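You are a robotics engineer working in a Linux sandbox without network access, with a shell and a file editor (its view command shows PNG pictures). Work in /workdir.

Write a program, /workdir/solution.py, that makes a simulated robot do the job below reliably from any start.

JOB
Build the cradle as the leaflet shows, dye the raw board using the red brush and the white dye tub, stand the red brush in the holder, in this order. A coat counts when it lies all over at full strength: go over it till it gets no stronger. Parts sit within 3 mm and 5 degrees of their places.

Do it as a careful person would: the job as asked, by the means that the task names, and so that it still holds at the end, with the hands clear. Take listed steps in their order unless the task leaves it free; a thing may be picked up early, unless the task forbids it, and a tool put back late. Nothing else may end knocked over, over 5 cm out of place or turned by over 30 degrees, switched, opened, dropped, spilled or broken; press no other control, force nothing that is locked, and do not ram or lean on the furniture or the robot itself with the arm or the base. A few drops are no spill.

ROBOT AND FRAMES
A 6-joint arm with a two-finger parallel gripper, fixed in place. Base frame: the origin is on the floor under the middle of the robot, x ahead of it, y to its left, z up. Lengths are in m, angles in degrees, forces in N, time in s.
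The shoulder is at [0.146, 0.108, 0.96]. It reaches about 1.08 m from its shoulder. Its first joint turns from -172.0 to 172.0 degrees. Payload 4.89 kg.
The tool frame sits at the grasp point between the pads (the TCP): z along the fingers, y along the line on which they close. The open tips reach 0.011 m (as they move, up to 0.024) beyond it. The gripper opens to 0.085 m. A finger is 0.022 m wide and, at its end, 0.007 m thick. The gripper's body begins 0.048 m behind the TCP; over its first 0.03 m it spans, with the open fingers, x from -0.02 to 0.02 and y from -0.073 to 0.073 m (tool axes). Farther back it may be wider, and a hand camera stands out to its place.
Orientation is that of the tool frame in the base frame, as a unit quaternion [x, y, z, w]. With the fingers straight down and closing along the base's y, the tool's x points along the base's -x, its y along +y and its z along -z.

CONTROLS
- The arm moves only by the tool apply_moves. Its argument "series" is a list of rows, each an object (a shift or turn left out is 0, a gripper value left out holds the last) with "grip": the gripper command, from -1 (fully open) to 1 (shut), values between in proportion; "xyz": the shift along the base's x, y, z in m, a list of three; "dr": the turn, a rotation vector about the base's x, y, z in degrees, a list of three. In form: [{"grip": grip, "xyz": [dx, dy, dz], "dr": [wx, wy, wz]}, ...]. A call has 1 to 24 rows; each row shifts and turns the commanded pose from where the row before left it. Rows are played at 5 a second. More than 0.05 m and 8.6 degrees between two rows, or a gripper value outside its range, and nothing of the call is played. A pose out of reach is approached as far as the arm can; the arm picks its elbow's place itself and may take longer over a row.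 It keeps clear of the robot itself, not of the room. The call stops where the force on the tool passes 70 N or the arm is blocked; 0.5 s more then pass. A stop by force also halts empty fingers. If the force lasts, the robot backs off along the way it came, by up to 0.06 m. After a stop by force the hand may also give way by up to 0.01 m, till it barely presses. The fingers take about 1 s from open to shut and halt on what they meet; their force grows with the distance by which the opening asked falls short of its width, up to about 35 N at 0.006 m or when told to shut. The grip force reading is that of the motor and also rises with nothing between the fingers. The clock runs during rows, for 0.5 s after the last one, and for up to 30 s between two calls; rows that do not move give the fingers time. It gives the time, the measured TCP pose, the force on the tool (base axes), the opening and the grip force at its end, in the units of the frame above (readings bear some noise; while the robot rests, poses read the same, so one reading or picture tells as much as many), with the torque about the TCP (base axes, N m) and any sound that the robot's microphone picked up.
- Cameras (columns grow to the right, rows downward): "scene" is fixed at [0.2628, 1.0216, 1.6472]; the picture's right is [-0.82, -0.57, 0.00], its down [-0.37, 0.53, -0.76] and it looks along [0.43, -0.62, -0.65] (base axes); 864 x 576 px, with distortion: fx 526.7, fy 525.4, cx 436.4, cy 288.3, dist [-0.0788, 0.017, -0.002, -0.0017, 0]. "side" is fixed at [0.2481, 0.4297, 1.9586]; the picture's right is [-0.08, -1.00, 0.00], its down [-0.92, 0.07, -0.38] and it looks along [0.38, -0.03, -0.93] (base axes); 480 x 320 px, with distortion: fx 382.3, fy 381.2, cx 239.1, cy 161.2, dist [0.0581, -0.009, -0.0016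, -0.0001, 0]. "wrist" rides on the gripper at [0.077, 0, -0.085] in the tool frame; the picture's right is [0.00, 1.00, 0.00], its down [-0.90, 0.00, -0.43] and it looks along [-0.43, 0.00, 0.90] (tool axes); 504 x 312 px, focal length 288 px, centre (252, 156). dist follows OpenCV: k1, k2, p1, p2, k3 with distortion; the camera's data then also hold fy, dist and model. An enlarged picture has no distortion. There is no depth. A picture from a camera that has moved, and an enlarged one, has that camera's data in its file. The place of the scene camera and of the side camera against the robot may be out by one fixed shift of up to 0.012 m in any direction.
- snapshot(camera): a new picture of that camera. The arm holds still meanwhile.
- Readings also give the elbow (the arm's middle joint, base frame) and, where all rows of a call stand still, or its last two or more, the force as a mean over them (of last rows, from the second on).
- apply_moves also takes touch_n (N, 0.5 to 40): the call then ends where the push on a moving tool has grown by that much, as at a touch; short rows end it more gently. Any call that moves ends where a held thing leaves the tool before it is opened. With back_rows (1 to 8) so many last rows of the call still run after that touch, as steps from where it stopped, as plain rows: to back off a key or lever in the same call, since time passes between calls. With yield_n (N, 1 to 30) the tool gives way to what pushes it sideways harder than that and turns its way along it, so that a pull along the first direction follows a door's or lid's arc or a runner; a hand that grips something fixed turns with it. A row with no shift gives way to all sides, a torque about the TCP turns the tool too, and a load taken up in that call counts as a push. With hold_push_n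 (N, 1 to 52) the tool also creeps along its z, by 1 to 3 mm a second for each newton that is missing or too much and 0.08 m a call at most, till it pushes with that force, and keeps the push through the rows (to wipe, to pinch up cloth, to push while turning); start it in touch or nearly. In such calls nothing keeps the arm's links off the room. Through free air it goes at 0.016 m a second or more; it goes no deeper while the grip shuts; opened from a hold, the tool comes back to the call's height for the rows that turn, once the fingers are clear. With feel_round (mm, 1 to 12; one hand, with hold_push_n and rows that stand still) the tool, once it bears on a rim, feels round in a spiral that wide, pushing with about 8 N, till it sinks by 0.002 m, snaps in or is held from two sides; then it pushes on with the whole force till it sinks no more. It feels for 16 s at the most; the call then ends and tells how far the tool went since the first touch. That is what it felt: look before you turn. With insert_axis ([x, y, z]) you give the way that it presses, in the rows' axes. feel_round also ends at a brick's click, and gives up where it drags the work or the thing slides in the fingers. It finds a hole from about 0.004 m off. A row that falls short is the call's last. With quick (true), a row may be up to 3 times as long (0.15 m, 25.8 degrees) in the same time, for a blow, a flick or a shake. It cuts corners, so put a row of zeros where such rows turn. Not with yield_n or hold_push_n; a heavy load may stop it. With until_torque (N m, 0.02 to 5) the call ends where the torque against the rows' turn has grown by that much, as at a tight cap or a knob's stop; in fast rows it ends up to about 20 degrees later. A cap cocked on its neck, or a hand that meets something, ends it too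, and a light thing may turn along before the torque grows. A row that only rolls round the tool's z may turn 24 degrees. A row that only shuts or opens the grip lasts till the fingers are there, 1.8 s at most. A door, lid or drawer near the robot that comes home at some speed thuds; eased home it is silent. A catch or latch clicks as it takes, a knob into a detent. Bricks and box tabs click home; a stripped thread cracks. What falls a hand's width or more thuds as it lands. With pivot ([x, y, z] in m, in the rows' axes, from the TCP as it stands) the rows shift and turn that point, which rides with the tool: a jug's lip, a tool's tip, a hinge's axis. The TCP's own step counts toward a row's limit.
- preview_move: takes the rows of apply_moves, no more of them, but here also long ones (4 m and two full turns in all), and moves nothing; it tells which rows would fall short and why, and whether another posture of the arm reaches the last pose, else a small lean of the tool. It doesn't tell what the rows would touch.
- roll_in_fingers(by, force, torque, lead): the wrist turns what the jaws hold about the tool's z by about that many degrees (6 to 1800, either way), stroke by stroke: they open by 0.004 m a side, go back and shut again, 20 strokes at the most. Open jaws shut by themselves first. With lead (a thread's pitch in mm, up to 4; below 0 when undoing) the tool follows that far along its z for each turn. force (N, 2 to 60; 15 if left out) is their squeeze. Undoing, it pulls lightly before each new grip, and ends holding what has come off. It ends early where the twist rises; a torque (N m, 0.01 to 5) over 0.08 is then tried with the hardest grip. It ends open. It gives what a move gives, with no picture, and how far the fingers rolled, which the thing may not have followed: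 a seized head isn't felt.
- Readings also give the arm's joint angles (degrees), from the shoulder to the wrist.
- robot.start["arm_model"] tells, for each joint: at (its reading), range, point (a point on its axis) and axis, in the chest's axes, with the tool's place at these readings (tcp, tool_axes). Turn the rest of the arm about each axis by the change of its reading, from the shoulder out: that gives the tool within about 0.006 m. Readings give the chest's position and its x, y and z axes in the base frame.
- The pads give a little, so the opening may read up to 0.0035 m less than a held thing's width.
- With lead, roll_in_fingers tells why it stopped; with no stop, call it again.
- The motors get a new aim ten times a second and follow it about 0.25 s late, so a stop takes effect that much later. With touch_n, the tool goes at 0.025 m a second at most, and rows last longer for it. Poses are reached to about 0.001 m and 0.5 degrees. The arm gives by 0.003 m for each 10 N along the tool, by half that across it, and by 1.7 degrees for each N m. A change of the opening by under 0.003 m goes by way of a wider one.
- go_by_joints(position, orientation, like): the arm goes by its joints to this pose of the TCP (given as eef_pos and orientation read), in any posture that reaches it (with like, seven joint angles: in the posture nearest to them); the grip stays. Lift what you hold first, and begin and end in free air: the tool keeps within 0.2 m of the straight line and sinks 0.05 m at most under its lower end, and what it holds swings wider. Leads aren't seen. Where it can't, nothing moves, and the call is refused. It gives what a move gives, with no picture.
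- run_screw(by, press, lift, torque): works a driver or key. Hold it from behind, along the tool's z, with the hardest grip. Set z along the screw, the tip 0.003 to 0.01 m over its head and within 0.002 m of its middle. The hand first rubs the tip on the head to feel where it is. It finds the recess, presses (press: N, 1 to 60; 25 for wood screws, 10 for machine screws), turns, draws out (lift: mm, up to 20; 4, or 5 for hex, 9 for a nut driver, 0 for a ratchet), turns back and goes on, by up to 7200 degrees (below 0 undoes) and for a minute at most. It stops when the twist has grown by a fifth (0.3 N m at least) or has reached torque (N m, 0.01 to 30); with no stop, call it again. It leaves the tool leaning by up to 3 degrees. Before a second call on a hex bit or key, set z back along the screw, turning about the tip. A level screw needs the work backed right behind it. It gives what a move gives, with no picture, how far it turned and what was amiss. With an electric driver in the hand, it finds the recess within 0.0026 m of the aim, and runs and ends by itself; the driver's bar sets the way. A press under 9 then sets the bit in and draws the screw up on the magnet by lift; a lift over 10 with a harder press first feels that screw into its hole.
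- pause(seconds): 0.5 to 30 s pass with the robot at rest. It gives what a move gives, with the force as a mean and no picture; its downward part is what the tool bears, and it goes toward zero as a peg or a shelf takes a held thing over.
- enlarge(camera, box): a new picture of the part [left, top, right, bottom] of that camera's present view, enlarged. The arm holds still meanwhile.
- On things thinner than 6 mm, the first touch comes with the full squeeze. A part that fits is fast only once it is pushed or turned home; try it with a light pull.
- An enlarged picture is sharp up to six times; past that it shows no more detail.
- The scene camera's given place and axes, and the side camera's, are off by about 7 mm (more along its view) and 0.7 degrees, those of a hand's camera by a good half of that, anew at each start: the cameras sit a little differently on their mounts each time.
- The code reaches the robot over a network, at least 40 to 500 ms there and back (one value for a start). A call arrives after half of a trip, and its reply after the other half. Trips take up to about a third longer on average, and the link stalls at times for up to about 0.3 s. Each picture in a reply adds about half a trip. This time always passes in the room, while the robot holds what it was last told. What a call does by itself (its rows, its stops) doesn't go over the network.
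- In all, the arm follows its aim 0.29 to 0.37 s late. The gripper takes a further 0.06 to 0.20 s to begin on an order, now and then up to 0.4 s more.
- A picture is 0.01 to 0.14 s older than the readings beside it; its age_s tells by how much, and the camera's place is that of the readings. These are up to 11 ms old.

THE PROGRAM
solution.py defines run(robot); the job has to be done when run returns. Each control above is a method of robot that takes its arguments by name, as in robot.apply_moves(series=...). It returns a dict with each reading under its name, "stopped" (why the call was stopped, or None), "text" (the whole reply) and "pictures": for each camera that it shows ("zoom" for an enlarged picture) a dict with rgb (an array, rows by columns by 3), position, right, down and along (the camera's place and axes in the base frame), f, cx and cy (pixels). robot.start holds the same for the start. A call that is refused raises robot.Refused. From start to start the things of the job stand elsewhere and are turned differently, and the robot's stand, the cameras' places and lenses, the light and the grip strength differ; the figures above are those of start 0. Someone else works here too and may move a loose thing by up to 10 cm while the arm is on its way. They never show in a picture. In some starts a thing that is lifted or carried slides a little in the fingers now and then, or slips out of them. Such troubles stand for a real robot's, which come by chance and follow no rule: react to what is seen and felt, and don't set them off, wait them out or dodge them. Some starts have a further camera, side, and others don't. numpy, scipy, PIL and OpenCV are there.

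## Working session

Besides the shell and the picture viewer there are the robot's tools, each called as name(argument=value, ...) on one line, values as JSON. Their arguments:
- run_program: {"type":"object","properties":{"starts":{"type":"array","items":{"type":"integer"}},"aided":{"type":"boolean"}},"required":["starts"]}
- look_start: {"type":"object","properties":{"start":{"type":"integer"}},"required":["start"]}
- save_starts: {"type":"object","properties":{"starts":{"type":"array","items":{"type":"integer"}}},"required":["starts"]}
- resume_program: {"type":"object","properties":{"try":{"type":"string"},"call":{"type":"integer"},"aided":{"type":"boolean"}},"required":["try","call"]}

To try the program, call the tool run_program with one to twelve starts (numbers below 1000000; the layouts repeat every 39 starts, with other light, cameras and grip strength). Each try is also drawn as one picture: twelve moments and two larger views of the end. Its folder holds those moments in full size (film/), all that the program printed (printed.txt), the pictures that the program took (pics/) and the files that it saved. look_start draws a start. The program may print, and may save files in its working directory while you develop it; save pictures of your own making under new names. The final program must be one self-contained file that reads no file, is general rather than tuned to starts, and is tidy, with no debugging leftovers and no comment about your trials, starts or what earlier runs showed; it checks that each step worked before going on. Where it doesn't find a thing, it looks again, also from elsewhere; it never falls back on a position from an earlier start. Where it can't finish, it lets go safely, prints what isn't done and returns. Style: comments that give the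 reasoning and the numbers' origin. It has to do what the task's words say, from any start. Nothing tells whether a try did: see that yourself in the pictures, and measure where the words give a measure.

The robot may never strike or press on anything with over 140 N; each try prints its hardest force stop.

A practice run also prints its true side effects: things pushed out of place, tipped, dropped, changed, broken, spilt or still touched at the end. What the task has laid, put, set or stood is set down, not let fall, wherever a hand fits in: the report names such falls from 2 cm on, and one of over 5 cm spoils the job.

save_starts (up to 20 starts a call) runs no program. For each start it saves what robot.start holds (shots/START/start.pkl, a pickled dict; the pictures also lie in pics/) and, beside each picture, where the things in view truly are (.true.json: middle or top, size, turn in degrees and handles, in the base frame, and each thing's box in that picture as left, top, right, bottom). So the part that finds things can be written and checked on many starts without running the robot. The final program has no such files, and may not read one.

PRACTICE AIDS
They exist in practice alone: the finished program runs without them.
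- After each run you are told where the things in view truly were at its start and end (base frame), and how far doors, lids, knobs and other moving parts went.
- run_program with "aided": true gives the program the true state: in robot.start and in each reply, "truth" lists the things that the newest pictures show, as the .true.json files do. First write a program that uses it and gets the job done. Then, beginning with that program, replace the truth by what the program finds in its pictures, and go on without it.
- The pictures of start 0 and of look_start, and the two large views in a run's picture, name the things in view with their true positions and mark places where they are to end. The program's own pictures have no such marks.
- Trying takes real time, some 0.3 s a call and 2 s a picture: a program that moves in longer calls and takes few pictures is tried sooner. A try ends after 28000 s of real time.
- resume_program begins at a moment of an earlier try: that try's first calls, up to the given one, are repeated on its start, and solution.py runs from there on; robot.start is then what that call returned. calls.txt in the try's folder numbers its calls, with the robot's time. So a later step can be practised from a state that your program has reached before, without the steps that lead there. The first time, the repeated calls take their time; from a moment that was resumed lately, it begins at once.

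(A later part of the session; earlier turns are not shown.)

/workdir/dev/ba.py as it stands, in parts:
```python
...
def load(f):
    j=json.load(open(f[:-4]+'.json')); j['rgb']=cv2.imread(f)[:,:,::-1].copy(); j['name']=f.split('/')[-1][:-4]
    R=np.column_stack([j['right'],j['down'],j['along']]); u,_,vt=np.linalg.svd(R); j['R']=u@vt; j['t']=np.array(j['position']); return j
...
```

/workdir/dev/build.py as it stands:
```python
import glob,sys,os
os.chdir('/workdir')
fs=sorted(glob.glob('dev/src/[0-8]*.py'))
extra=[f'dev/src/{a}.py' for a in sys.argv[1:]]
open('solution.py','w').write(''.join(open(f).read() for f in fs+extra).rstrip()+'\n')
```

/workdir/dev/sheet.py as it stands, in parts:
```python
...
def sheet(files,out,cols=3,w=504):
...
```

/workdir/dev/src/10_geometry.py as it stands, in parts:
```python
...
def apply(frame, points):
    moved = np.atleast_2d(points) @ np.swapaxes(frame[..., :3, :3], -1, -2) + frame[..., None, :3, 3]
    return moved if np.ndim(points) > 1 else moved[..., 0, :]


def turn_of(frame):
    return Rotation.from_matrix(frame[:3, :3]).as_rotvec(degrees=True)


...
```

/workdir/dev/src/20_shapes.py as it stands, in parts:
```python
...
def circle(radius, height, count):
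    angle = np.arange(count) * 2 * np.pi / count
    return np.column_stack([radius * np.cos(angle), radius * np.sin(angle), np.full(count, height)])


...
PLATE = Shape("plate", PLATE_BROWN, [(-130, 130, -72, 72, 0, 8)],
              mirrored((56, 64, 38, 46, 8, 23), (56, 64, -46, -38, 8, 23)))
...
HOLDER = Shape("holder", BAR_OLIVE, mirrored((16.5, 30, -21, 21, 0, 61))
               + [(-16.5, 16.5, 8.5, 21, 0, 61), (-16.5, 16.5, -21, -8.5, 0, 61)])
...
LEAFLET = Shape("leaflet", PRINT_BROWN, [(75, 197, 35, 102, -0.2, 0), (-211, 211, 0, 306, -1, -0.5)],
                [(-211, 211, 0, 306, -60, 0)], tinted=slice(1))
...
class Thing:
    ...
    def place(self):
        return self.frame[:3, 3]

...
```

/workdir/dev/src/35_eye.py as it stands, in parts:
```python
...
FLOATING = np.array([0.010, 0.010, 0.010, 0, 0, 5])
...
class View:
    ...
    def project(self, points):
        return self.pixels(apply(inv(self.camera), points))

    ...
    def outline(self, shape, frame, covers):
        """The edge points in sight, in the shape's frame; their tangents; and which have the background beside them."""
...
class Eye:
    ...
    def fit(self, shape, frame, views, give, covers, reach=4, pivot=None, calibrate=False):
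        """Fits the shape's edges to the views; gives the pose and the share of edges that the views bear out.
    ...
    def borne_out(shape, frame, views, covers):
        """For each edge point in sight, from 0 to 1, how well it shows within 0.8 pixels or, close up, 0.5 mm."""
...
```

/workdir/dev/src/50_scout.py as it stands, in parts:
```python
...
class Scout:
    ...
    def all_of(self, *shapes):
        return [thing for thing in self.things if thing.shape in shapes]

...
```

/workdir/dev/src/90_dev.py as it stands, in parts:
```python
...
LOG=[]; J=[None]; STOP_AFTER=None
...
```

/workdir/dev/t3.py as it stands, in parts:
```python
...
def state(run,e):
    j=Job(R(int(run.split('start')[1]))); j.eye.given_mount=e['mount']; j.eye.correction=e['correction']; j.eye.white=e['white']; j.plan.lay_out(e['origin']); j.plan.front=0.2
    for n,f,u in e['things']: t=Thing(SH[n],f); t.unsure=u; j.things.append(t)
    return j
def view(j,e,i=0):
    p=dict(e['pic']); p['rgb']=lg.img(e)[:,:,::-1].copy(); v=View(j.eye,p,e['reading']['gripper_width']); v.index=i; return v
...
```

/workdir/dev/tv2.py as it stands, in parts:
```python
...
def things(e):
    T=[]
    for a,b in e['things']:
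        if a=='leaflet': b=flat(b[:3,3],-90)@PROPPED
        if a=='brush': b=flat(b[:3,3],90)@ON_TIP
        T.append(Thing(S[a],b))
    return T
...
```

```bash
cd /workdir && cat dev/src/60_hand.py; python3 dev/build.py 90_dev
```

```text
# ---------------------------------------------------------------- taking and setting down
GIVE_ACROSS = 0.00015  # m per N: how the arm gives sideways, by its data sheet
# How a held thing may have moved, about the TCP: across, between the pads, down; and the turns about these.
IN_FINGERS = np.array([0.001, 0.0015, 0.003, 0.4, 1.5, 0.4])
ALONG_PADS = (1, 0, 1, 0, 1, 0)  # only in these ways can it go far
SLIDE = 0.012  # half a pad's width
SEATED = 0.0028  # a part that is not in rests at least 5 mm high, the depth of the shallowest notch
LIGHT_PUSH = 3.5  # N: a harder push would turn a part in the fingers
# Corners (mm) of the path on which a part is felt into its place: along it, across it, then in rows.
FEELING = ((4.5, 0), (-4.5, 0), (0, 0), (0, 3.5), (0, -3.5), (3, -3), (3, 3), (1.5, 3), (1.5, -3),
           (-1.5, -3), (-1.5, 3), (-3, 3), (-3, -3))


class Handler(Scout):
    """Takes things up, carries them and sets them down."""

    def headroom(self, part, frame):
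        """How high a part must be over that pose to be free of whatever it sits in or on."""
        for height in (LIFT, 0.035, 0.05, 0.07, 0.1):
            if gaps(raised(frame, height) @ part.shape.hull, self.plan.obstacles(part)).min() > 0.006:
                break
        return height

    def spread(self, part, tool, width):
        """Opens the fingers as wide as there is room for at that pose."""
        for opening in (width + 4 * PLAY, width + 2 * PLAY, width + PLAY):
            hand = hand_boxes(min(opening, WIDE_OPEN))
            if self.plan.room([tool, hovering(tool)], hand, self.plan.obstacles(part)).min() > 0.008:
                break
        self.arm.grip(opening)

    def take(self, part, grasp):
        """Looks closely at the part, grips it and lifts it."""
        arm, shape, planned = self.arm, part.shape, part.frame

        def aim(within=0.02):
            if abs(apply(part.frame @ shape.hull, CORNERS) - apply(planned @ shape.hull, CORNERS)).max() > within:
                raise Trouble(f"the {shape.name} lies otherwise than was planned for")
            return part.frame @ about_length(shape, grasp.roll) @ grasp.frame

        self.plan.failed.append(aim())  # until it has worked
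        self.spread(part, aim(), grasp.width)
        views = [self.look_at(part.centre, 0.27, yaw_of(aim() @ DOWN))]
        self.locate(part, views)
        self.travel(hovering(aim(), highest(part.hull)))
        views.append(self.look())
        earlier = part.frame
        self.locate(part, views[1:], 0.2 * SLIDING)
        aim(within=0.012)  # someone may have moved it while the arm was on its way
        fits = [self.eye.fit(shape, start, views, SLIDING, self.others(part)) for start in (part.frame, earlier)]
        part.frame = fits[1][0] if fits[1][1] > fits[0][1] + 0.1 else fits[0][0]
        tool = aim(within=0.006)
        part.unsure = True  # until it is in the fingers
        arm.settle(hovering(tool, highest(part.hull)), 0.0015)
        if arm.creep(tool, 0.017, touch=6):
            raise Trouble(f"the fingers met something on the way down to the {shape.name}")
        arm.settle(tool, MM)
        gripped = arm.tool
        arm.grip(0)
        if abs(arm.opening - grasp.width) > 0.005:
            raise Trouble(f"the fingers missed the {shape.name}")
        self.plan.failed.pop()
        # The pads square and centre the part; along it and in height it stays as the tool found it.
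        off = apply(inv(tool), gripped[:3, 3]) * (1, 0, 1)
        self.held, self.grasp = part, grasp.frame @ pose(off)
        arm.holding, part.unsure = arm.opening, False
        if arm.creep(raised(gripped, self.headroom(part, part.frame)), 0.015, touch=20):
            raise Trouble(f"the {shape.name} caught on something as it was lifted")
        # A part that lay flat may have been moved along between the open fingers.
        self.measure_hold(slide=0.1 if shape in PARTS and abs(planned[2, 0]) < 0.5 else SLIDE)
        if abs(self.grasp - grasp.frame)[0, 3] > 0.025:
            raise Trouble(f"the {shape.name} was gripped too far along")

    def measure_hold(self, slide=SLIDE):
        """Takes a picture and corrects how the held thing sits in the fingers."""
        part, views, tool = self.held, [self.look()], self.arm.tool
        pivot, covers = flat(tool[:3, 3], yaw_of(tool @ flat((0, 0, 0), 90)) - 90), self.others(part)
        frame, borne = self.eye.track(part.shape, part.frame, views, IN_FINGERS, covers, 10,
                                      roam=IN_FINGERS * ALONG_PADS, slide=slide, pivot=pivot)
        if borne < 0.35:
            raise Trouble(f"could not make out how the {part.shape.name} sits in the fingers")
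        part.frame, self.grasp = frame, inv(frame) @ tool
        return views[0]

    def press_home(self, goal):
        """Lowers the held thing in short steps till it bears; returns how high over the goal it came to rest."""
        arm, tool = self.arm, goal @ self.grasp
        free = arm.force
        for _ in range(50):
            push, left = arm.force - free, arm.tool[2, 3] - tool[2, 3]
            if push[2] > (3 if left < SEATED else 5) or left < -0.012:
                break
            # Where a dowel or a notch pushes it aside, that is the way in: go along with it.
            guided = (abs(push[:2]) > 1.5) & (self.held.shape is not BOARD)
            tool[:2, 3] = np.where(guided, arm.tool[:2, 3] + push[:2] * GIVE_ACROSS, tool[:2, 3])
            arm.straight(raised(tool, left - np.clip(left / 2, 0.0015, 0.003 if push[2] < 1.5 else 0.0015)))
        return arm.tool[2, 3] - tool[2, 3]

    def feel_about(self, goal):
        """Slides the held thing about under a light push, a millimetre at a time; returns whether it dropped in."""
        arm, start = self.arm, self.arm.tool
        for corner in FEELING:
            target = start[:3, 3] + goal[:3, :3] @ (*corner, 0) * MM
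            for _ in range(10):
                way = (target - arm.tool[:3, 3]) * (1, 1, 0)
                if np.linalg.norm(way) < 0.0007 or arm.force @ unit(way) < -6:  # there, or against a wall
                    break
                step = unit(way) * min(np.linalg.norm(way), 0.0012)
                arm.play([{"xyz": step.tolist()}, {}], hold_push_n=LIGHT_PUSH, insert_axis=[0, 0, -1])
                if arm.tool[2, 3] < start[2, 3] - 0.002:
                    return True
        return False

    def seat(self, goal):
        """Lowers the held thing into its place, by feel if it lands on a rim; returns whether it is in."""
        arm, home = self.arm, (goal @ self.grasp)[2, 3]
        # Held by its far end, the brush's length is known less well; and any depth in the holder will do.
        allowed = 0.015 if self.held.shape is BRUSH else SEATED
        if self.press_home(goal) < allowed:
            return True
        for _ in range(2):  # a bar drops twice: over the bearers, and into their notches
            if not self.feel_about(goal):
                break
            for _ in range(6):
                before = arm.tool[2, 3]
                arm.play([{}] * 5, hold_push_n=LIGHT_PUSH, insert_axis=[0, 0, -1], yield_n=2)
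                if arm.tool[2, 3] > before - MM / 2:
                    break
            if arm.tool[2, 3] < home + allowed:
                return True
        return False

    def attainable(self, goal):
        """The goal; tipped a little if the part has turned in the fingers so that the hand has no room there."""
        part = self.held
        for tip in (0, 2, -2, 4, -4, 6, -6):
            aim = goal @ part.shape.middle @ pose(turn=tip * self.grasp[:3, 1]) @ inv(part.shape.middle)
            aim = resting(part.shape, aim, lowest(goal @ part.shape.hull))
            tool = raised(aim @ self.grasp, 0.003)  # it may drop that last bit if the fingertips land first
            if np.isfinite(self.plan.strain(tool[None], self.arm.opening, self.plan.obstacles(part))[0]):
                return aim
        raise Trouble(f"the {part.shape.name} has slid too far in the fingers")

    def put(self, goal):
        """Carries the held thing to the goal, sets it down and lets go."""
        arm, part = self.arm, self.held
        height = self.headroom(part, goal)
        self.travel(raised(goal @ self.grasp, height))
        for _ in range(2):
            self.measure_hold()
            aim = self.attainable(goal)
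            arm.settle(raised(aim @ self.grasp, height - 0.004))
            if self.seat(aim):
                return self.let_go()
            arm.creep(raised(arm.tool, goal[2, 3] + height - (arm.tool @ inv(self.grasp))[2, 3]), 0.015, touch=20)
        raise Trouble(f"the {part.shape.name} would not go into its place")

    def let_go(self):
        arm, part, tool, width = self.arm, self.held, self.arm.tool, self.arm.opening
        part.frame, part.fell, self.held = tool @ inv(self.grasp), False, None
        if abs(part.frame[2, 0]) > 0.9:  # what stands on end first comes to rest between pads 2 mm away
            arm.grip(width + 0.004)
            arm.play([{}] * 5)
        self.spread(part, tool, width)
        if arm.creep(hovering(tool, highest(part.hull)), 0.025, touch=6):
            part.unsure = True
            raise Trouble(f"the fingers caught on the {part.shape.name}")

    def deliver(self, goal):
        """Puts the held thing at the goal and looks how it has come to rest."""
        part = self.held
        self.put(goal)
        part.frame = resting(part.shape, squared(part.frame), lowest(goal @ part.shape.hull))
        if part.shape is BRUSH:  # it may lean, which one view does not tell from a change of height
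            self.locate(part, self.look_round(part.centre, 0.25), LEANING)
        else:
            self.locate(part, [self.look_at(part.centre, 0.27, yaw_of(self.arm.tool @ DOWN))])

    def set_aside(self):
        """Sets the held part down on the nearest free place, on a face that the present hold allows."""
        part, hand = self.held, hand_boxes(self.arm.opening + PLAY)
        part.frame = self.arm.tool @ inv(self.grasp)
        rests = [about_length(part.shape, 90 * k) @ inv(part.shape.middle) for k in range(4)]
        rests = [pose(turn=turn_of(rest)) for rest in rests if (rest @ self.grasp)[2, 2] < -0.2]
        for spot in self.plan.spots(part, rests or [pose(turn=turn_of(squared(part.frame)))], part.place):
            tool = spot @ self.grasp
            tool = raised(tool, np.clip(self.plan.bench + 0.002 - lowest(tool @ hand), 0, 0.015))
            if self.plan.strain(tool[None], self.arm.opening + PLAY, self.plan.obstacles(part), steep=0.2)[0] < 3:
                self.travel(raised(tool, LIFT))
                self.press_home(tool @ inv(self.grasp))
                part.unsure = True
                return self.let_go()
        raise Trouble(f"found no place to set the {part.shape.name} down")

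    def give_up_hold(self):
        """As a last resort lowers the held thing where it is, as far as the hand has room, and lets go."""
        tools = pose(np.outer(np.arange(0, 0.3, 0.005), (0, 0, -1))) @ self.arm.tool
        room = self.plan.room(tools, hand_boxes(self.arm.opening + PLAY), self.plan.obstacles(self.held))
        clear = np.cumprod((room > 0.012) & (self.arm.spare_reach(tools) > 0)).sum()
        self.arm.straight(tools[max(clear - 1, 0)], touch_n=3)
        self.let_go()

    def make_room(self, part):
        """Frees a part that the fingers cannot get around: presses on it, or on its neighbour, and slides that away."""
        arm, part.unsure = self.arm, True
        mover, tool, shift = self.plan.way_to_slide(part)
        arm.grip(0)
        self.travel(raised(tool, 0.02))
        mover.unsure = True
        if arm.creep(raised(tool, -0.022), 0.014, touch=3):  # a bar's ends lie 18 mm under its nails' points
            path = [arm.tool] * 5 + arm.line(arm.tool, shift @ arm.tool, 0.005)  # the push builds up first
            arm.follow(path, hold_push_n=8, insert_axis=[0, 0, -1])
            mover.frame = shift @ mover.frame
        raise Trouble(f"the fingers had no room around the {part.shape.name}")

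    def bring(self, parts, goals):
        """Moves one of the parts to one of the goals or, where no one grasp does that, a stage toward it."""
        ways = {part: self.plan.ways_to_take(part, part.frame) for part in parts}
        grasp, part, goal = min(((self.plan.best_for(part, ways[part], [goal]), part, goal)
                                 for part in parts for goal in goals), key=lambda option: option[0].cost)
        if grasp.cost > 7:
            for other in filter(ways.get, parts):
                staged, spot = self.plan.by_way_of(other, ways[other], goals)
                if staged.cost + 1 < grasp.cost:
                    grasp, part, goal = staged, other, spot
        if grasp.frame is None:
            return self.make_room(part)
        self.take(part, grasp)
        self.deliver(goal)
```

run_program(starts=[1004], aided=true)

```text
start 1004: the program ran to its end; ended at 812 s after 272 calls; force stops 0; side effects: none; picture: runs/052_start1004/film.png
truly, at the start (base frame, m): notched bearer middle [0.668, 0.597, 0.812], turned -90.0 degrees; short nail bar middle [0.77, -0.138, 0.818], turned -110.0 degrees; notched bearer middle [0.713, 0.6, 0.812], turned -92.0 degrees; short nail bar middle [0.697, -0.015, 0.818], turned 149.0 degrees; raw board middle [0.666, 0.304, 0.808], turned -91.0 degrees; red brush middle [0.828, -0.015, 0.886], turned -90.0 degrees; white dye tub middle [0.836, 0.088, 0.828], turned 158.0 degrees; holder top [0.828, -0.015, 0.804], turned -90.0 degrees
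truly, at the end (base frame, m): notched bearer middle [0.667, 0.596, 0.812], turned -89.0 degrees; short nail bar middle [0.77, -0.138, 0.818], turned -110.0 degrees; notched bearer middle [0.726, 0.585, 0.812], turned -93.0 degrees; short nail bar middle [0.697, -0.015, 0.818], turned 149.0 degrees; raw board middle [0.666, 0.304, 0.808], turned -91.0 degrees; red brush middle [0.828, -0.015, 0.886], turned -90.0 degrees; white dye tub middle [0.836, 0.088, 0.828], turned 158.0 degrees; holder top [0.828, -0.015, 0.804], turned -90.0 degrees
Not done: the cradle is not complete; the coat is not known to be at full strength; the bearer was l | setbacks 15
```

```bash
cd /workdir && cut -c1-200 runs/052_start1004/log.txt | head -90
```

```text
survey [0.8186 0.2776 0.7967] 90.05 cam [-4.1 10.6 -1.1] [ 0.52 -0.33 -0.07] front 0.205 
   leaflet [373.1  49.9   0. ] -91.8  
   holder [-306.6  -22.9    0. ] 179.9  
   red brush [-312.6  -22.9   86.5] -90.1 err [ 13.8 -13.9  -2.8] 
   white dye tub [-203.7  -31.     0. ] -85.2 err [ 13.8 -14.1  -3.3] 
   board [ 15.  139.5   0. ] -90.8 err [ 13.1 -11.5  -3. ] yaw 0.2 
   bearer [310.7  91.6   0. ] -92.2 err [ 13.7 -11.8  -3.3] yaw -0.2 
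   bearer [307.5 136.6   0. ] -89.6 err [ 13.8 -12.1  -3.3] yaw 0.4 
   nail bar [-306.3  108.     0. ] -121.1 err [ 13.9 -13.8  -3.3] yaw -0.1 
   nail bar [-429.3   35.2    0. ] -20.0 err [ 13.9 -13.7  -3.3] yaw -0.0
take bearer t=32.3 cost 3.6 roll 0 w 0.024 at [-16.   0.  27.] z [ 0. -0. -1.]
   sight #8/1 q0.46 bearer NONE bearer err [ 13.8 -12.1  -3.3] yaw 0.4
Setback: the bearer is not where it was
find_again bearer [0.727 0.588 0.797] # 9
   sight #11/3 q0.47 bearer NONE bearer err [ 13.7 -11.8  -3.3] yaw -0.2
   sight #14/3 q0.58 bearer err [-3.  21.3 -3.3] yaw -0.1
   found q0.77 [0.71  0.621 0.799] bearer err [-3.  21.4 -0.7] yaw -0.1 tilt 2/0
find_again bearer [0.682 0.585 0.797] # 15
   sight #17/3 q0.42 bearer NONE bearer err [ 13.8 -12.1  -3.3] yaw 0.4
   sight #20/3 q0.67 bearer err [-3.6 20.3 -3.3] yaw 0.4
   found q0.76 [0.665 0.617 0.798] bearer err [-3.4 20.3 -1.7] yaw 0.4
take bearer t=121.7 cost 3.5 roll 0 w 0.024 at [-14.   0.  28.] z [ 0.03  0.08 -1.  ]
   sight #21/1 q0.46 bearer NONE bearer err [-3.  21.4 -0.7] yaw -0.1 tilt 2/0
Setback: the bearer is not where it was
find_again bearer [0.71  0.621 0.799] # 22
   sight #24/3 q0.29 bearer NONE bearer err [-3.  21.4 -0.7] yaw -0.1 tilt 2/0
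   sight #27/3 q0.70 bearer err [-3.2 21.1 -0.7] yaw -0.1 tilt 2/0
   found q0.65 [0.709 0.621 0.82 ] bearer err [-3.6 21.1 -4.5] yaw -0.1 tilt 180/0
find_again bearer [0.665 0.617 0.798] # 28
   sight #30/3 q0.27 bearer NONE bearer err [-3.4 20.3 -1.7] yaw 0.4
   sight #33/3 q0.71 bearer err [-3.4 20.4 -1.7] yaw 0.5
   found q0.76 [0.664 0.618 0.82 ] bearer err [-3.5 20.5 -4.5] yaw 0.4 tilt 180/0
   staged 10.3 [198. 128. 125.]
   staged 7.0 [182. 142. 125.]
take bearer t=218.6 cost 7.0 roll 0 w 0.024 at [38. -0. -5.] z [-0.    0.64 -0.77]
   sight #34/1 q0.42 bearer NONE bearer err [-3.5 20.5 -4.5] yaw 0.4 tilt 180/0
Setback: the bearer is not where it was
find_again bearer [0.664 0.618 0.82 ] # 35
   sight #37/3 q0.29 bearer NONE bearer err [-3.5 20.5 -4.5] yaw 0.4 tilt 180/0
   sight #40/3 q0.78 bearer err [-3.4 20.5 -4.5] yaw 0.4 tilt 180/0
   found q0.74 [0.665 0.617 0.821] bearer err [-3.7 20.5 -2.9] yaw 0.4 tilt 178/0
   staged 10.4 [198. 128. 125.]
   staged 7.1 [198. 158. 125.]
take bearer t=280.3 cost 7.1 roll 0 w 0.024 at [-56.  -0.  -6.] z [-0.04  0.51 -0.86]
   sight #41/1 q0.57 bearer err [-13.6 -27.5  -3.4] yaw 0.5 tilt 178/0
Setback: the bearer lies otherwise than was planned for
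   staged 4.4 [-129.  120.  125.]
   staged 4.7 [198. 158. 125.]
take bearer t=315.7 cost 4.4 roll 0 w 0.024 at [54. -0. -6.] z [ 0.02  0.5  -0.87]
   sight #42/1 q0.51 bearer err [ 14.2 -13.9  -4.5] yaw -0.1 tilt 180/0
Setback: the bearer lies otherwise than was planned for
   staged 8.7 [-129.  120.  125.]
   staged 7.4 [258. 158. 125.]
take bearer t=344.5 cost 7.4 roll 0 w 0.024 at [54. -0. -6.] z [-0.04  0.51 -0.86]
   sight #43/1 q0.56 bearer err [13.1 28.2 -2.8] yaw 0.6 tilt 178/0
Setback: the bearer lies otherwise than was planned for
   staged 9.8 [-129.  120.  125.]
   staged 9.0 [258. 158. 125.]
take bearer t=362.5 cost 9.8 roll 5 w 0.024 at [-56.  -0.  -6.] z [ 0.02  0.5  -0.87]
   sight #44/1 q0.83 bearer NONE bearer err [ 14.2 -13.9  -4.5] yaw -0.1 tilt 180/0
Setback: the bearer is not where it was
find_again bearer [0.727 0.586 0.82 ] # 45
   sight #47/3 q0.38 bearer NONE bearer err [ 14.2 -13.9  -4.5] yaw -0.1 tilt 180/0
   sight #50/3 q0.64 bearer err [-3.1 21.3 -4.5] yaw -0.1 tilt 180/0
   found q0.74 [0.71  0.621 0.82 ] bearer err [-3.1 21.4 -4.5] yaw -0.1 tilt 180/0
find_again bearer [0.682 0.625 0.821] # 51
   sight #53/3 q0.32 bearer NONE bearer err [13.1 28.2 -2.8] yaw 0.6 tilt 178/0
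   sight #56/3 q0.54 bearer NONE bearer err [13.1 28.2 -2.8] yaw 0.6 tilt 178/0
   found q0.67 [0.665 0.618 0.822] bearer err [-3.6 20.9 -2.4] yaw 0.5 tilt 177/0
   staged 10.3 [198. 128. 125.]
   staged 7.6 [198. 158. 125.]
take bearer t=458.0 cost 7.6 roll 0 w 0.024 at [-21.  -0.  -4.] z [-0.04  0.76 -0.65]
   sight #57/1 q0.56 bearer err [-13.9 -58.3  -2.4] yaw 0.7 tilt 177/0
Setback: the bearer lies otherwise than was planned for
   staged 4.5 [-129.  120.  125.]
   staged 4.7 [198. 158. 125.]
take bearer t=493.1 cost 4.5 roll 0 w 0.024 at [-39.  -0.  -6.] z [ 0.02  0.57 -0.82]
   sight #58/1 q0.57 bearer err [-13.7 -12.8  -4.5] yaw -0.1 tilt 180/0
Setback: the bearer lies otherwise than was planned for
   staged 6.4 [-129.  120.  125.]
   staged 7.2 [-129.  120.  125.]
take bearer t=515.2 cost 6.4 roll 0 w 0.024 at [-39.  -0.  -6.] z [ 0.02  0.57 -0.82]
   sight #59/1 q0.74 bearer err [-13.9  -8.1  -4.5] yaw -0.0 tilt 180/0
   sight #60/1 q0.59 bearer err [-12.5 -13.1  -4.5] yaw -0.0 tilt 180/0
Setback: the fingers met something on the way down to the bearer
find_again bearer [0.699 0.587 0.82 ] # 61
   sight #63/3 q0.28 bearer NONE bearer err [-13.8 -13.1  -4.5] yaw -0.1 tilt 180/0
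   sight #66/3 q0.70 bearer err [-1.9 66.3 -4.5] yaw -0.2 tilt 180/0
   found q0.75 [0.709 0.621 0.797] bearer err [-3.7 20.7 -3.3] yaw -0.2
find_again bearer [0.655 0.539 0.822] # 67
```

```bash
cd /workdir && cat dev/lg.py; cat dev/t30.py; ls shots | tr '\n' ' '; python3 dev/lg.py 052_start1004 4 500 0 1 2 3 4 5 6 7
```

```text
import pickle,cv2,numpy as np,sys
def load(run): return pickle.load(open(f'runs/{run}/log.pkl','rb'))
def img(e): return cv2.imdecode(e['pic']['png'],1)
def sheet(items,cols=3,w=504):
    ims=[]
    for lab,im in items:
        im=cv2.resize(im,(w,int(w*0.62)),interpolation=cv2.INTER_AREA if im.shape[1]>w else cv2.INTER_CUBIC); cv2.putText(im,lab,(4,15),0,0.5,(0,255,255),1); ims.append(im)
    while len(ims)%cols: ims.append(ims[0]*0)
    cv2.imwrite('dev/s.png',np.vstack([np.hstack(ims[i:i+cols]) for i in range(0,len(ims),cols)]))
if __name__=='__main__':
    L=load(sys.argv[1])
    if len(sys.argv)==2: print(' '.join(f"{i}:{e['tag']}({e['reading']['gripper_width']*1000:.0f})" for i,e in enumerate(L)))
    else:
        idx=[int(a) for a in sys.argv[4:]]; sheet([(f"{i} {L[i]['tag']}",img(L[i])) for i in idx],int(sys.argv[2]),int(sys.argv[3]))
# replay of surveys with the pictures brightened till the bench reads LEVEL
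import sys; sys.path[:0]=['.','dev']
from t26 import *
import io,contextlib
def bview(j,e,g):
    p=dict(e['pic']); p['rgb']=np.clip(lg.img(e)[:,:,::-1]*g,0,255).astype(np.uint8); return View(j.eye,p,e['reading']['gripper_width'])
def replay(run,level,cast=(1,1,1)):
    j,L,n=fresh(run); j.eye.balance([view(j,e) for e in L[:3]]); w0=j.eye.white.copy(); g=(level/np.exp(w0[2]) if level else 1)*np.array(cast); w0[:2]+=-np.diff(np.log(cast))
    sw=[e for e in L if e['tag']=='sweep']; cl=[e for e in L if e['tag']=='survey'] or sw[3:]+sw[:1]
    j.sweep=lambda x,z,pl:[bview(j,e,g) for e in (sw[:3] if len(pl)==3 else sw[3:])]; j.look_at=lambda *a:bview(j,cl.pop(0),g); s=''
    try:
        with contextlib.redirect_stdout(io.StringIO()): j.survey()
    except Trouble as e: s=' !'+str(e)
    T=true_things(n); err=[min(np.linalg.norm(t.centre-x.centre) for x in T if x.shape is t.shape)*1000 for t in j.things if t.shape is not LEAFLET]
    V=[bview(j,e,g) for e in sw[:3]]
    return f"{n} dw {((j.eye.white-w0)[:2]*100).round(1)} front {j.plan.front:.3f} err {max(err,default=0):.1f} m "+' '.join(f'{j.eye.match(t.shape,V,t.frame)*10:.0f}' for t in j.things)+s
if __name__=='__main__':
    runs={int(r.split('start')[1]):r for r in all_runs()}
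    for level in eval(sys.argv[1]):
        for n in eval(sys.argv[2]): print(level,replay(runs[n],level),flush=True)
0 1 10 11 117 118 119 12 120 121 122 123 124 125 126 127 128 129 13 130 131 132 133 134 135 14 15 156 157 158 159 16 160 161 162 163 164 165 166 167 168 169 17 170 175 176 177 178 179 18 19 195 196 197 198 199 2 20 200 201 202 203 204 21 210 211 212 213 214 215 216 217 218 219 22 23 234 235 236 237 238 24 244 245 246 247 248 249 250 251 252 253 254 255 256 257 258 278 279 280 281 282 283 284 285 286 287 288 289 290 291 292 293 294 295 296 297 3 312 313 314 315 316 317 318 319 320 321 322 323 324 325 326 327 328 329 330 331 356 357 358 359 360 361 362 363 364 365 366 367 368 369 370 371 372 373 374 375 390 391 392 393 394 395 396 397 398 399 4 400 401 402 403 404 410 411 412 413 414 5 6 7 8 81 9 
```

save_starts(starts=[25,26,27,28,29,30,31,32,33,34,35,36,37,38])

```text
shots/25: start.pkl, pics/000_scene.true.json, pics/000_wrist.true.json, pics/000_side.true.json
shots/26: start.pkl, pics/000_scene.true.json, pics/000_wrist.true.json, pics/000_side.true.json
shots/27: start.pkl, pics/000_scene.true.json, pics/000_wrist.true.json, pics/000_side.true.json
shots/28: start.pkl, pics/000_scene.true.json, pics/000_wrist.true.json, pics/000_side.true.json
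shots/29: start.pkl, pics/000_scene.true.json, pics/000_wrist.true.json, pics/000_side.true.json
shots/30: start.pkl, pics/000_scene.true.json, pics/000_wrist.true.json, pics/000_side.true.json
shots/31: start.pkl, pics/000_scene.true.json, pics/000_wrist.true.json, pics/000_side.true.json
shots/32: start.pkl, pics/000_scene.true.json, pics/000_wrist.true.json, pics/000_side.true.json
shots/33: start.pkl, pics/000_scene.true.json, pics/000_wrist.true.json, pics/000_side.true.json
shots/34: start.pkl, pics/000_scene.true.json, pics/000_wrist.true.json, pics/000_side.true.json
shots/35: start.pkl, pics/000_scene.true.json, pics/000_wrist.true.json, pics/000_side.true.json
shots/36: start.pkl, pics/000_scene.true.json, pics/000_wrist.true.json, pics/000_side.true.json
shots/37: start.pkl, pics/000_scene.true.json, pics/000_wrist.true.json, pics/000_side.true.json
shots/38: start.pkl, pics/000_scene.true.json, pics/000_wrist.true.json, pics/000_side.true.json
```

View /workdir/dev/s.png

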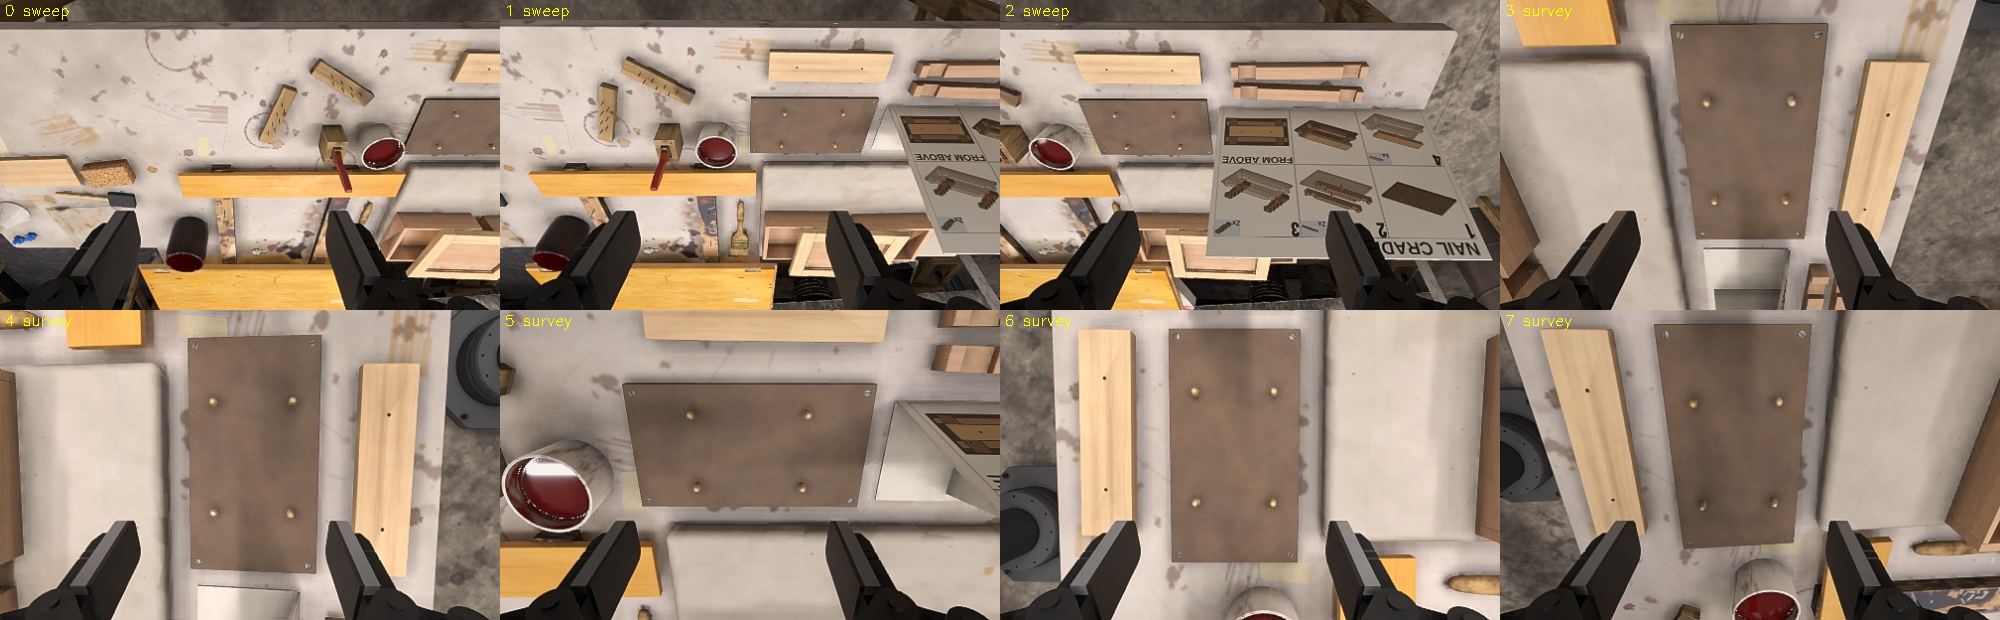

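```bash
cd /workdir && cat dev/t26.py | head -30; cat > dev/t41.py <<'EOF'
import sys; sys.path[:0]=['.','dev']
from t3 import *
run='052_start1004'; L=lg.load(run); e=L[7]
j=state(run,e); V=[view(j,x) for x in L[:8]]; S.LOG[:]=[e]
plate=j.things[0]; covers=np.concatenate([t.hull for t in j.all_of(LEAFLET,HOLDER)])
print(plate.place, j.eye.correction[:3,3])
def draw(f):
    ims=[]
    for i,v in enumerate(V):
        im=v.rgb[:,:,::-1].copy()
        p=v.outline(PLATE,f,covers)[0]
        for x,y in v.project(apply(f,p)): cv2.circle(im,(int(round(x)),int(round(y))),0,(0,255,0),-1)
        ims.append((str(i),im))
    return ims
ims=draw(plate.frame)[3:7]
for reach in (10,10,3):
    plate.frame,b=j.eye.fit(PLATE,plate.frame,V,FLOATING,covers,reach,calibrate=True)
    print(reach,round(b,2),plate.place.round(4),(j.eye.correction[:3,3]*1000).round(1),turn_of(j.eye.correction).round(2),[round(float(j.eye.borne_out(PLATE,plate.frame,[v],covers).mean()),2) for v in V])
ims+=draw(plate.frame)[3:7]
lg.sheet(ims,4,500)
for reach in (30,20,10,3):
    plate.frame,b=j.eye.fit(PLATE,plate.frame,V,FLOATING,covers,reach,calibrate=True)
    print(reach,round(b,2),plate.place.round(4),(j.eye.correction[:3,3]*1000).round(1),turn_of(j.eye.correction).round(2),[round(float(j.eye.borne_out(PLATE,plate.frame,[v],covers).mean()),2) for v in V])
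EOF
python3 dev/t41.py; grep -h '^survey' runs/*/log.txt | sed 's/.*cam//; s/front.*//' | sort -u | python3 -c "
import sys,re,numpy as np
A=np.array([[float(x) for x in re.findall(r'-?\d+\.?\d*',l)] for l in sys.stdin if len(re.findall(r'-?\d+\.?\d*',l))==6])
print(len(A),A.std(0).round(2),abs(A).max(0))"
```

```text
# tints of things in the first sweep of all logs
import sys,glob,os; sys.path[:0]=['.','dev']
from t3 import *
from mk import truth
def first(run):
    c=f'dev/cache/{run}.pkl'
    if not os.path.exists(c):
        L=lg.load(run); pickle.dump([e for e in L[:12] if e.get('tag') in('sweep','survey')],open(c,'wb'))
    return pickle.load(open(c,'rb'))
os.makedirs('dev/cache',exist_ok=True)
def all_runs():
    seen={}
    for p in sorted(glob.glob('runs/*/log.pkl')):
        r=p.split('/')[1]
        if int(r[:3])>=12: seen[int(r.split('start')[1])]=r
    return [seen[k] for k in sorted(seen)]
def true_things(n):
    T=truth(n%39); h=[x for x in T if 'red brush' in x['name']][0]['centre']; O=flat((h[0]-0.0228,h[1]+0.305,0.8),90)
    out=[Thing(PLATE,O),Thing(HOLDER,flat((h[0],h[1],0.8),0)),Thing(BRUSH,flat((h[0],h[1],0.8),0)@IN_HOLDER)]
    for x in T:
        for k,sh,dy in (('bearer',BEARER,0),('bar',BAR,90),('raw board',BOARD,0),('tub',TUB,0)):
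            if x['name'].endswith(k): out.append(Thing(sh,flat((*x['centre'][:2],0.8),x['yaw']+dy)))
    return out
def fresh(run):
    L=first(run); n=int(run.split('start')[1]); j=Job(R(n if n%39<25 else 0)); j.eye.given_mount=L[0]['mount']; return j,L,n
if __name__=='__main__':
  for run in all_runs():
    try: j,L,n=fresh(run)
    except Exception as e: continue
    V=[view(j,e) for e in L[:3]]; j.eye.balance(V); s=f'{n:3d} w {(j.eye.white[:2]*100).round().astype(int)} {np.exp(j.eye.white[2]):.0f}'
[0.81401095 0.28485993 0.7951568 ] [0. 0. 0.]
10 0.7 [0.8171 0.2793 0.7972] [-2.8  8.8 -2.3] [ 0.43 -0.29 -0.07] [0.84, 0.91, 0.83, 0.63, 0.57, 0.95, 0.46, 0.42]
10 0.68 [0.8187 0.2775 0.7967] [-4.2 10.7 -1. ] [ 0.52 -0.32 -0.07] [0.84, 0.91, 0.82, 0.61, 0.54, 0.95, 0.4, 0.36]
3 0.67 [0.8186 0.2776 0.7967] [-4.1 10.6 -1.1] [ 0.52 -0.33 -0.07] [0.83, 0.91, 0.82, 0.62, 0.54, 0.95, 0.4, 0.37]
30 0.93 [0.8049 0.2914 0.7994] [ 8.2 -3.6 -9. ] [ 0.06 -0.1  -0.04] [0.83, 0.9, 0.97, 0.94, 0.96, 0.97, 0.93, 0.95]
20 0.93 [0.8048 0.2914 0.7995] [ 8.2 -3.8 -9.1] [ 0.04 -0.11 -0.05] [0.83, 0.9, 0.97, 0.94, 0.96, 0.96, 0.94, 0.95]
10 0.93 [0.8048 0.2914 0.7995] [ 8.2 -3.8 -9.1] [ 0.04 -0.11 -0.05] [0.83, 0.9, 0.97, 0.94, 0.96, 0.96, 0.94, 0.95]
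3 0.93 [0.8048 0.2914 0.7995] [ 8.2 -3.7 -9.1] [ 0.04 -0.11 -0.04] [0.83, 0.9, 0.97, 0.94, 0.96, 0.96, 0.94, 0.95]
67 [2.64 2.63 4.88 0.22 0.21 0.28] [ 6.9  10.6  13.3   0.52  0.74  0.6 ]
```

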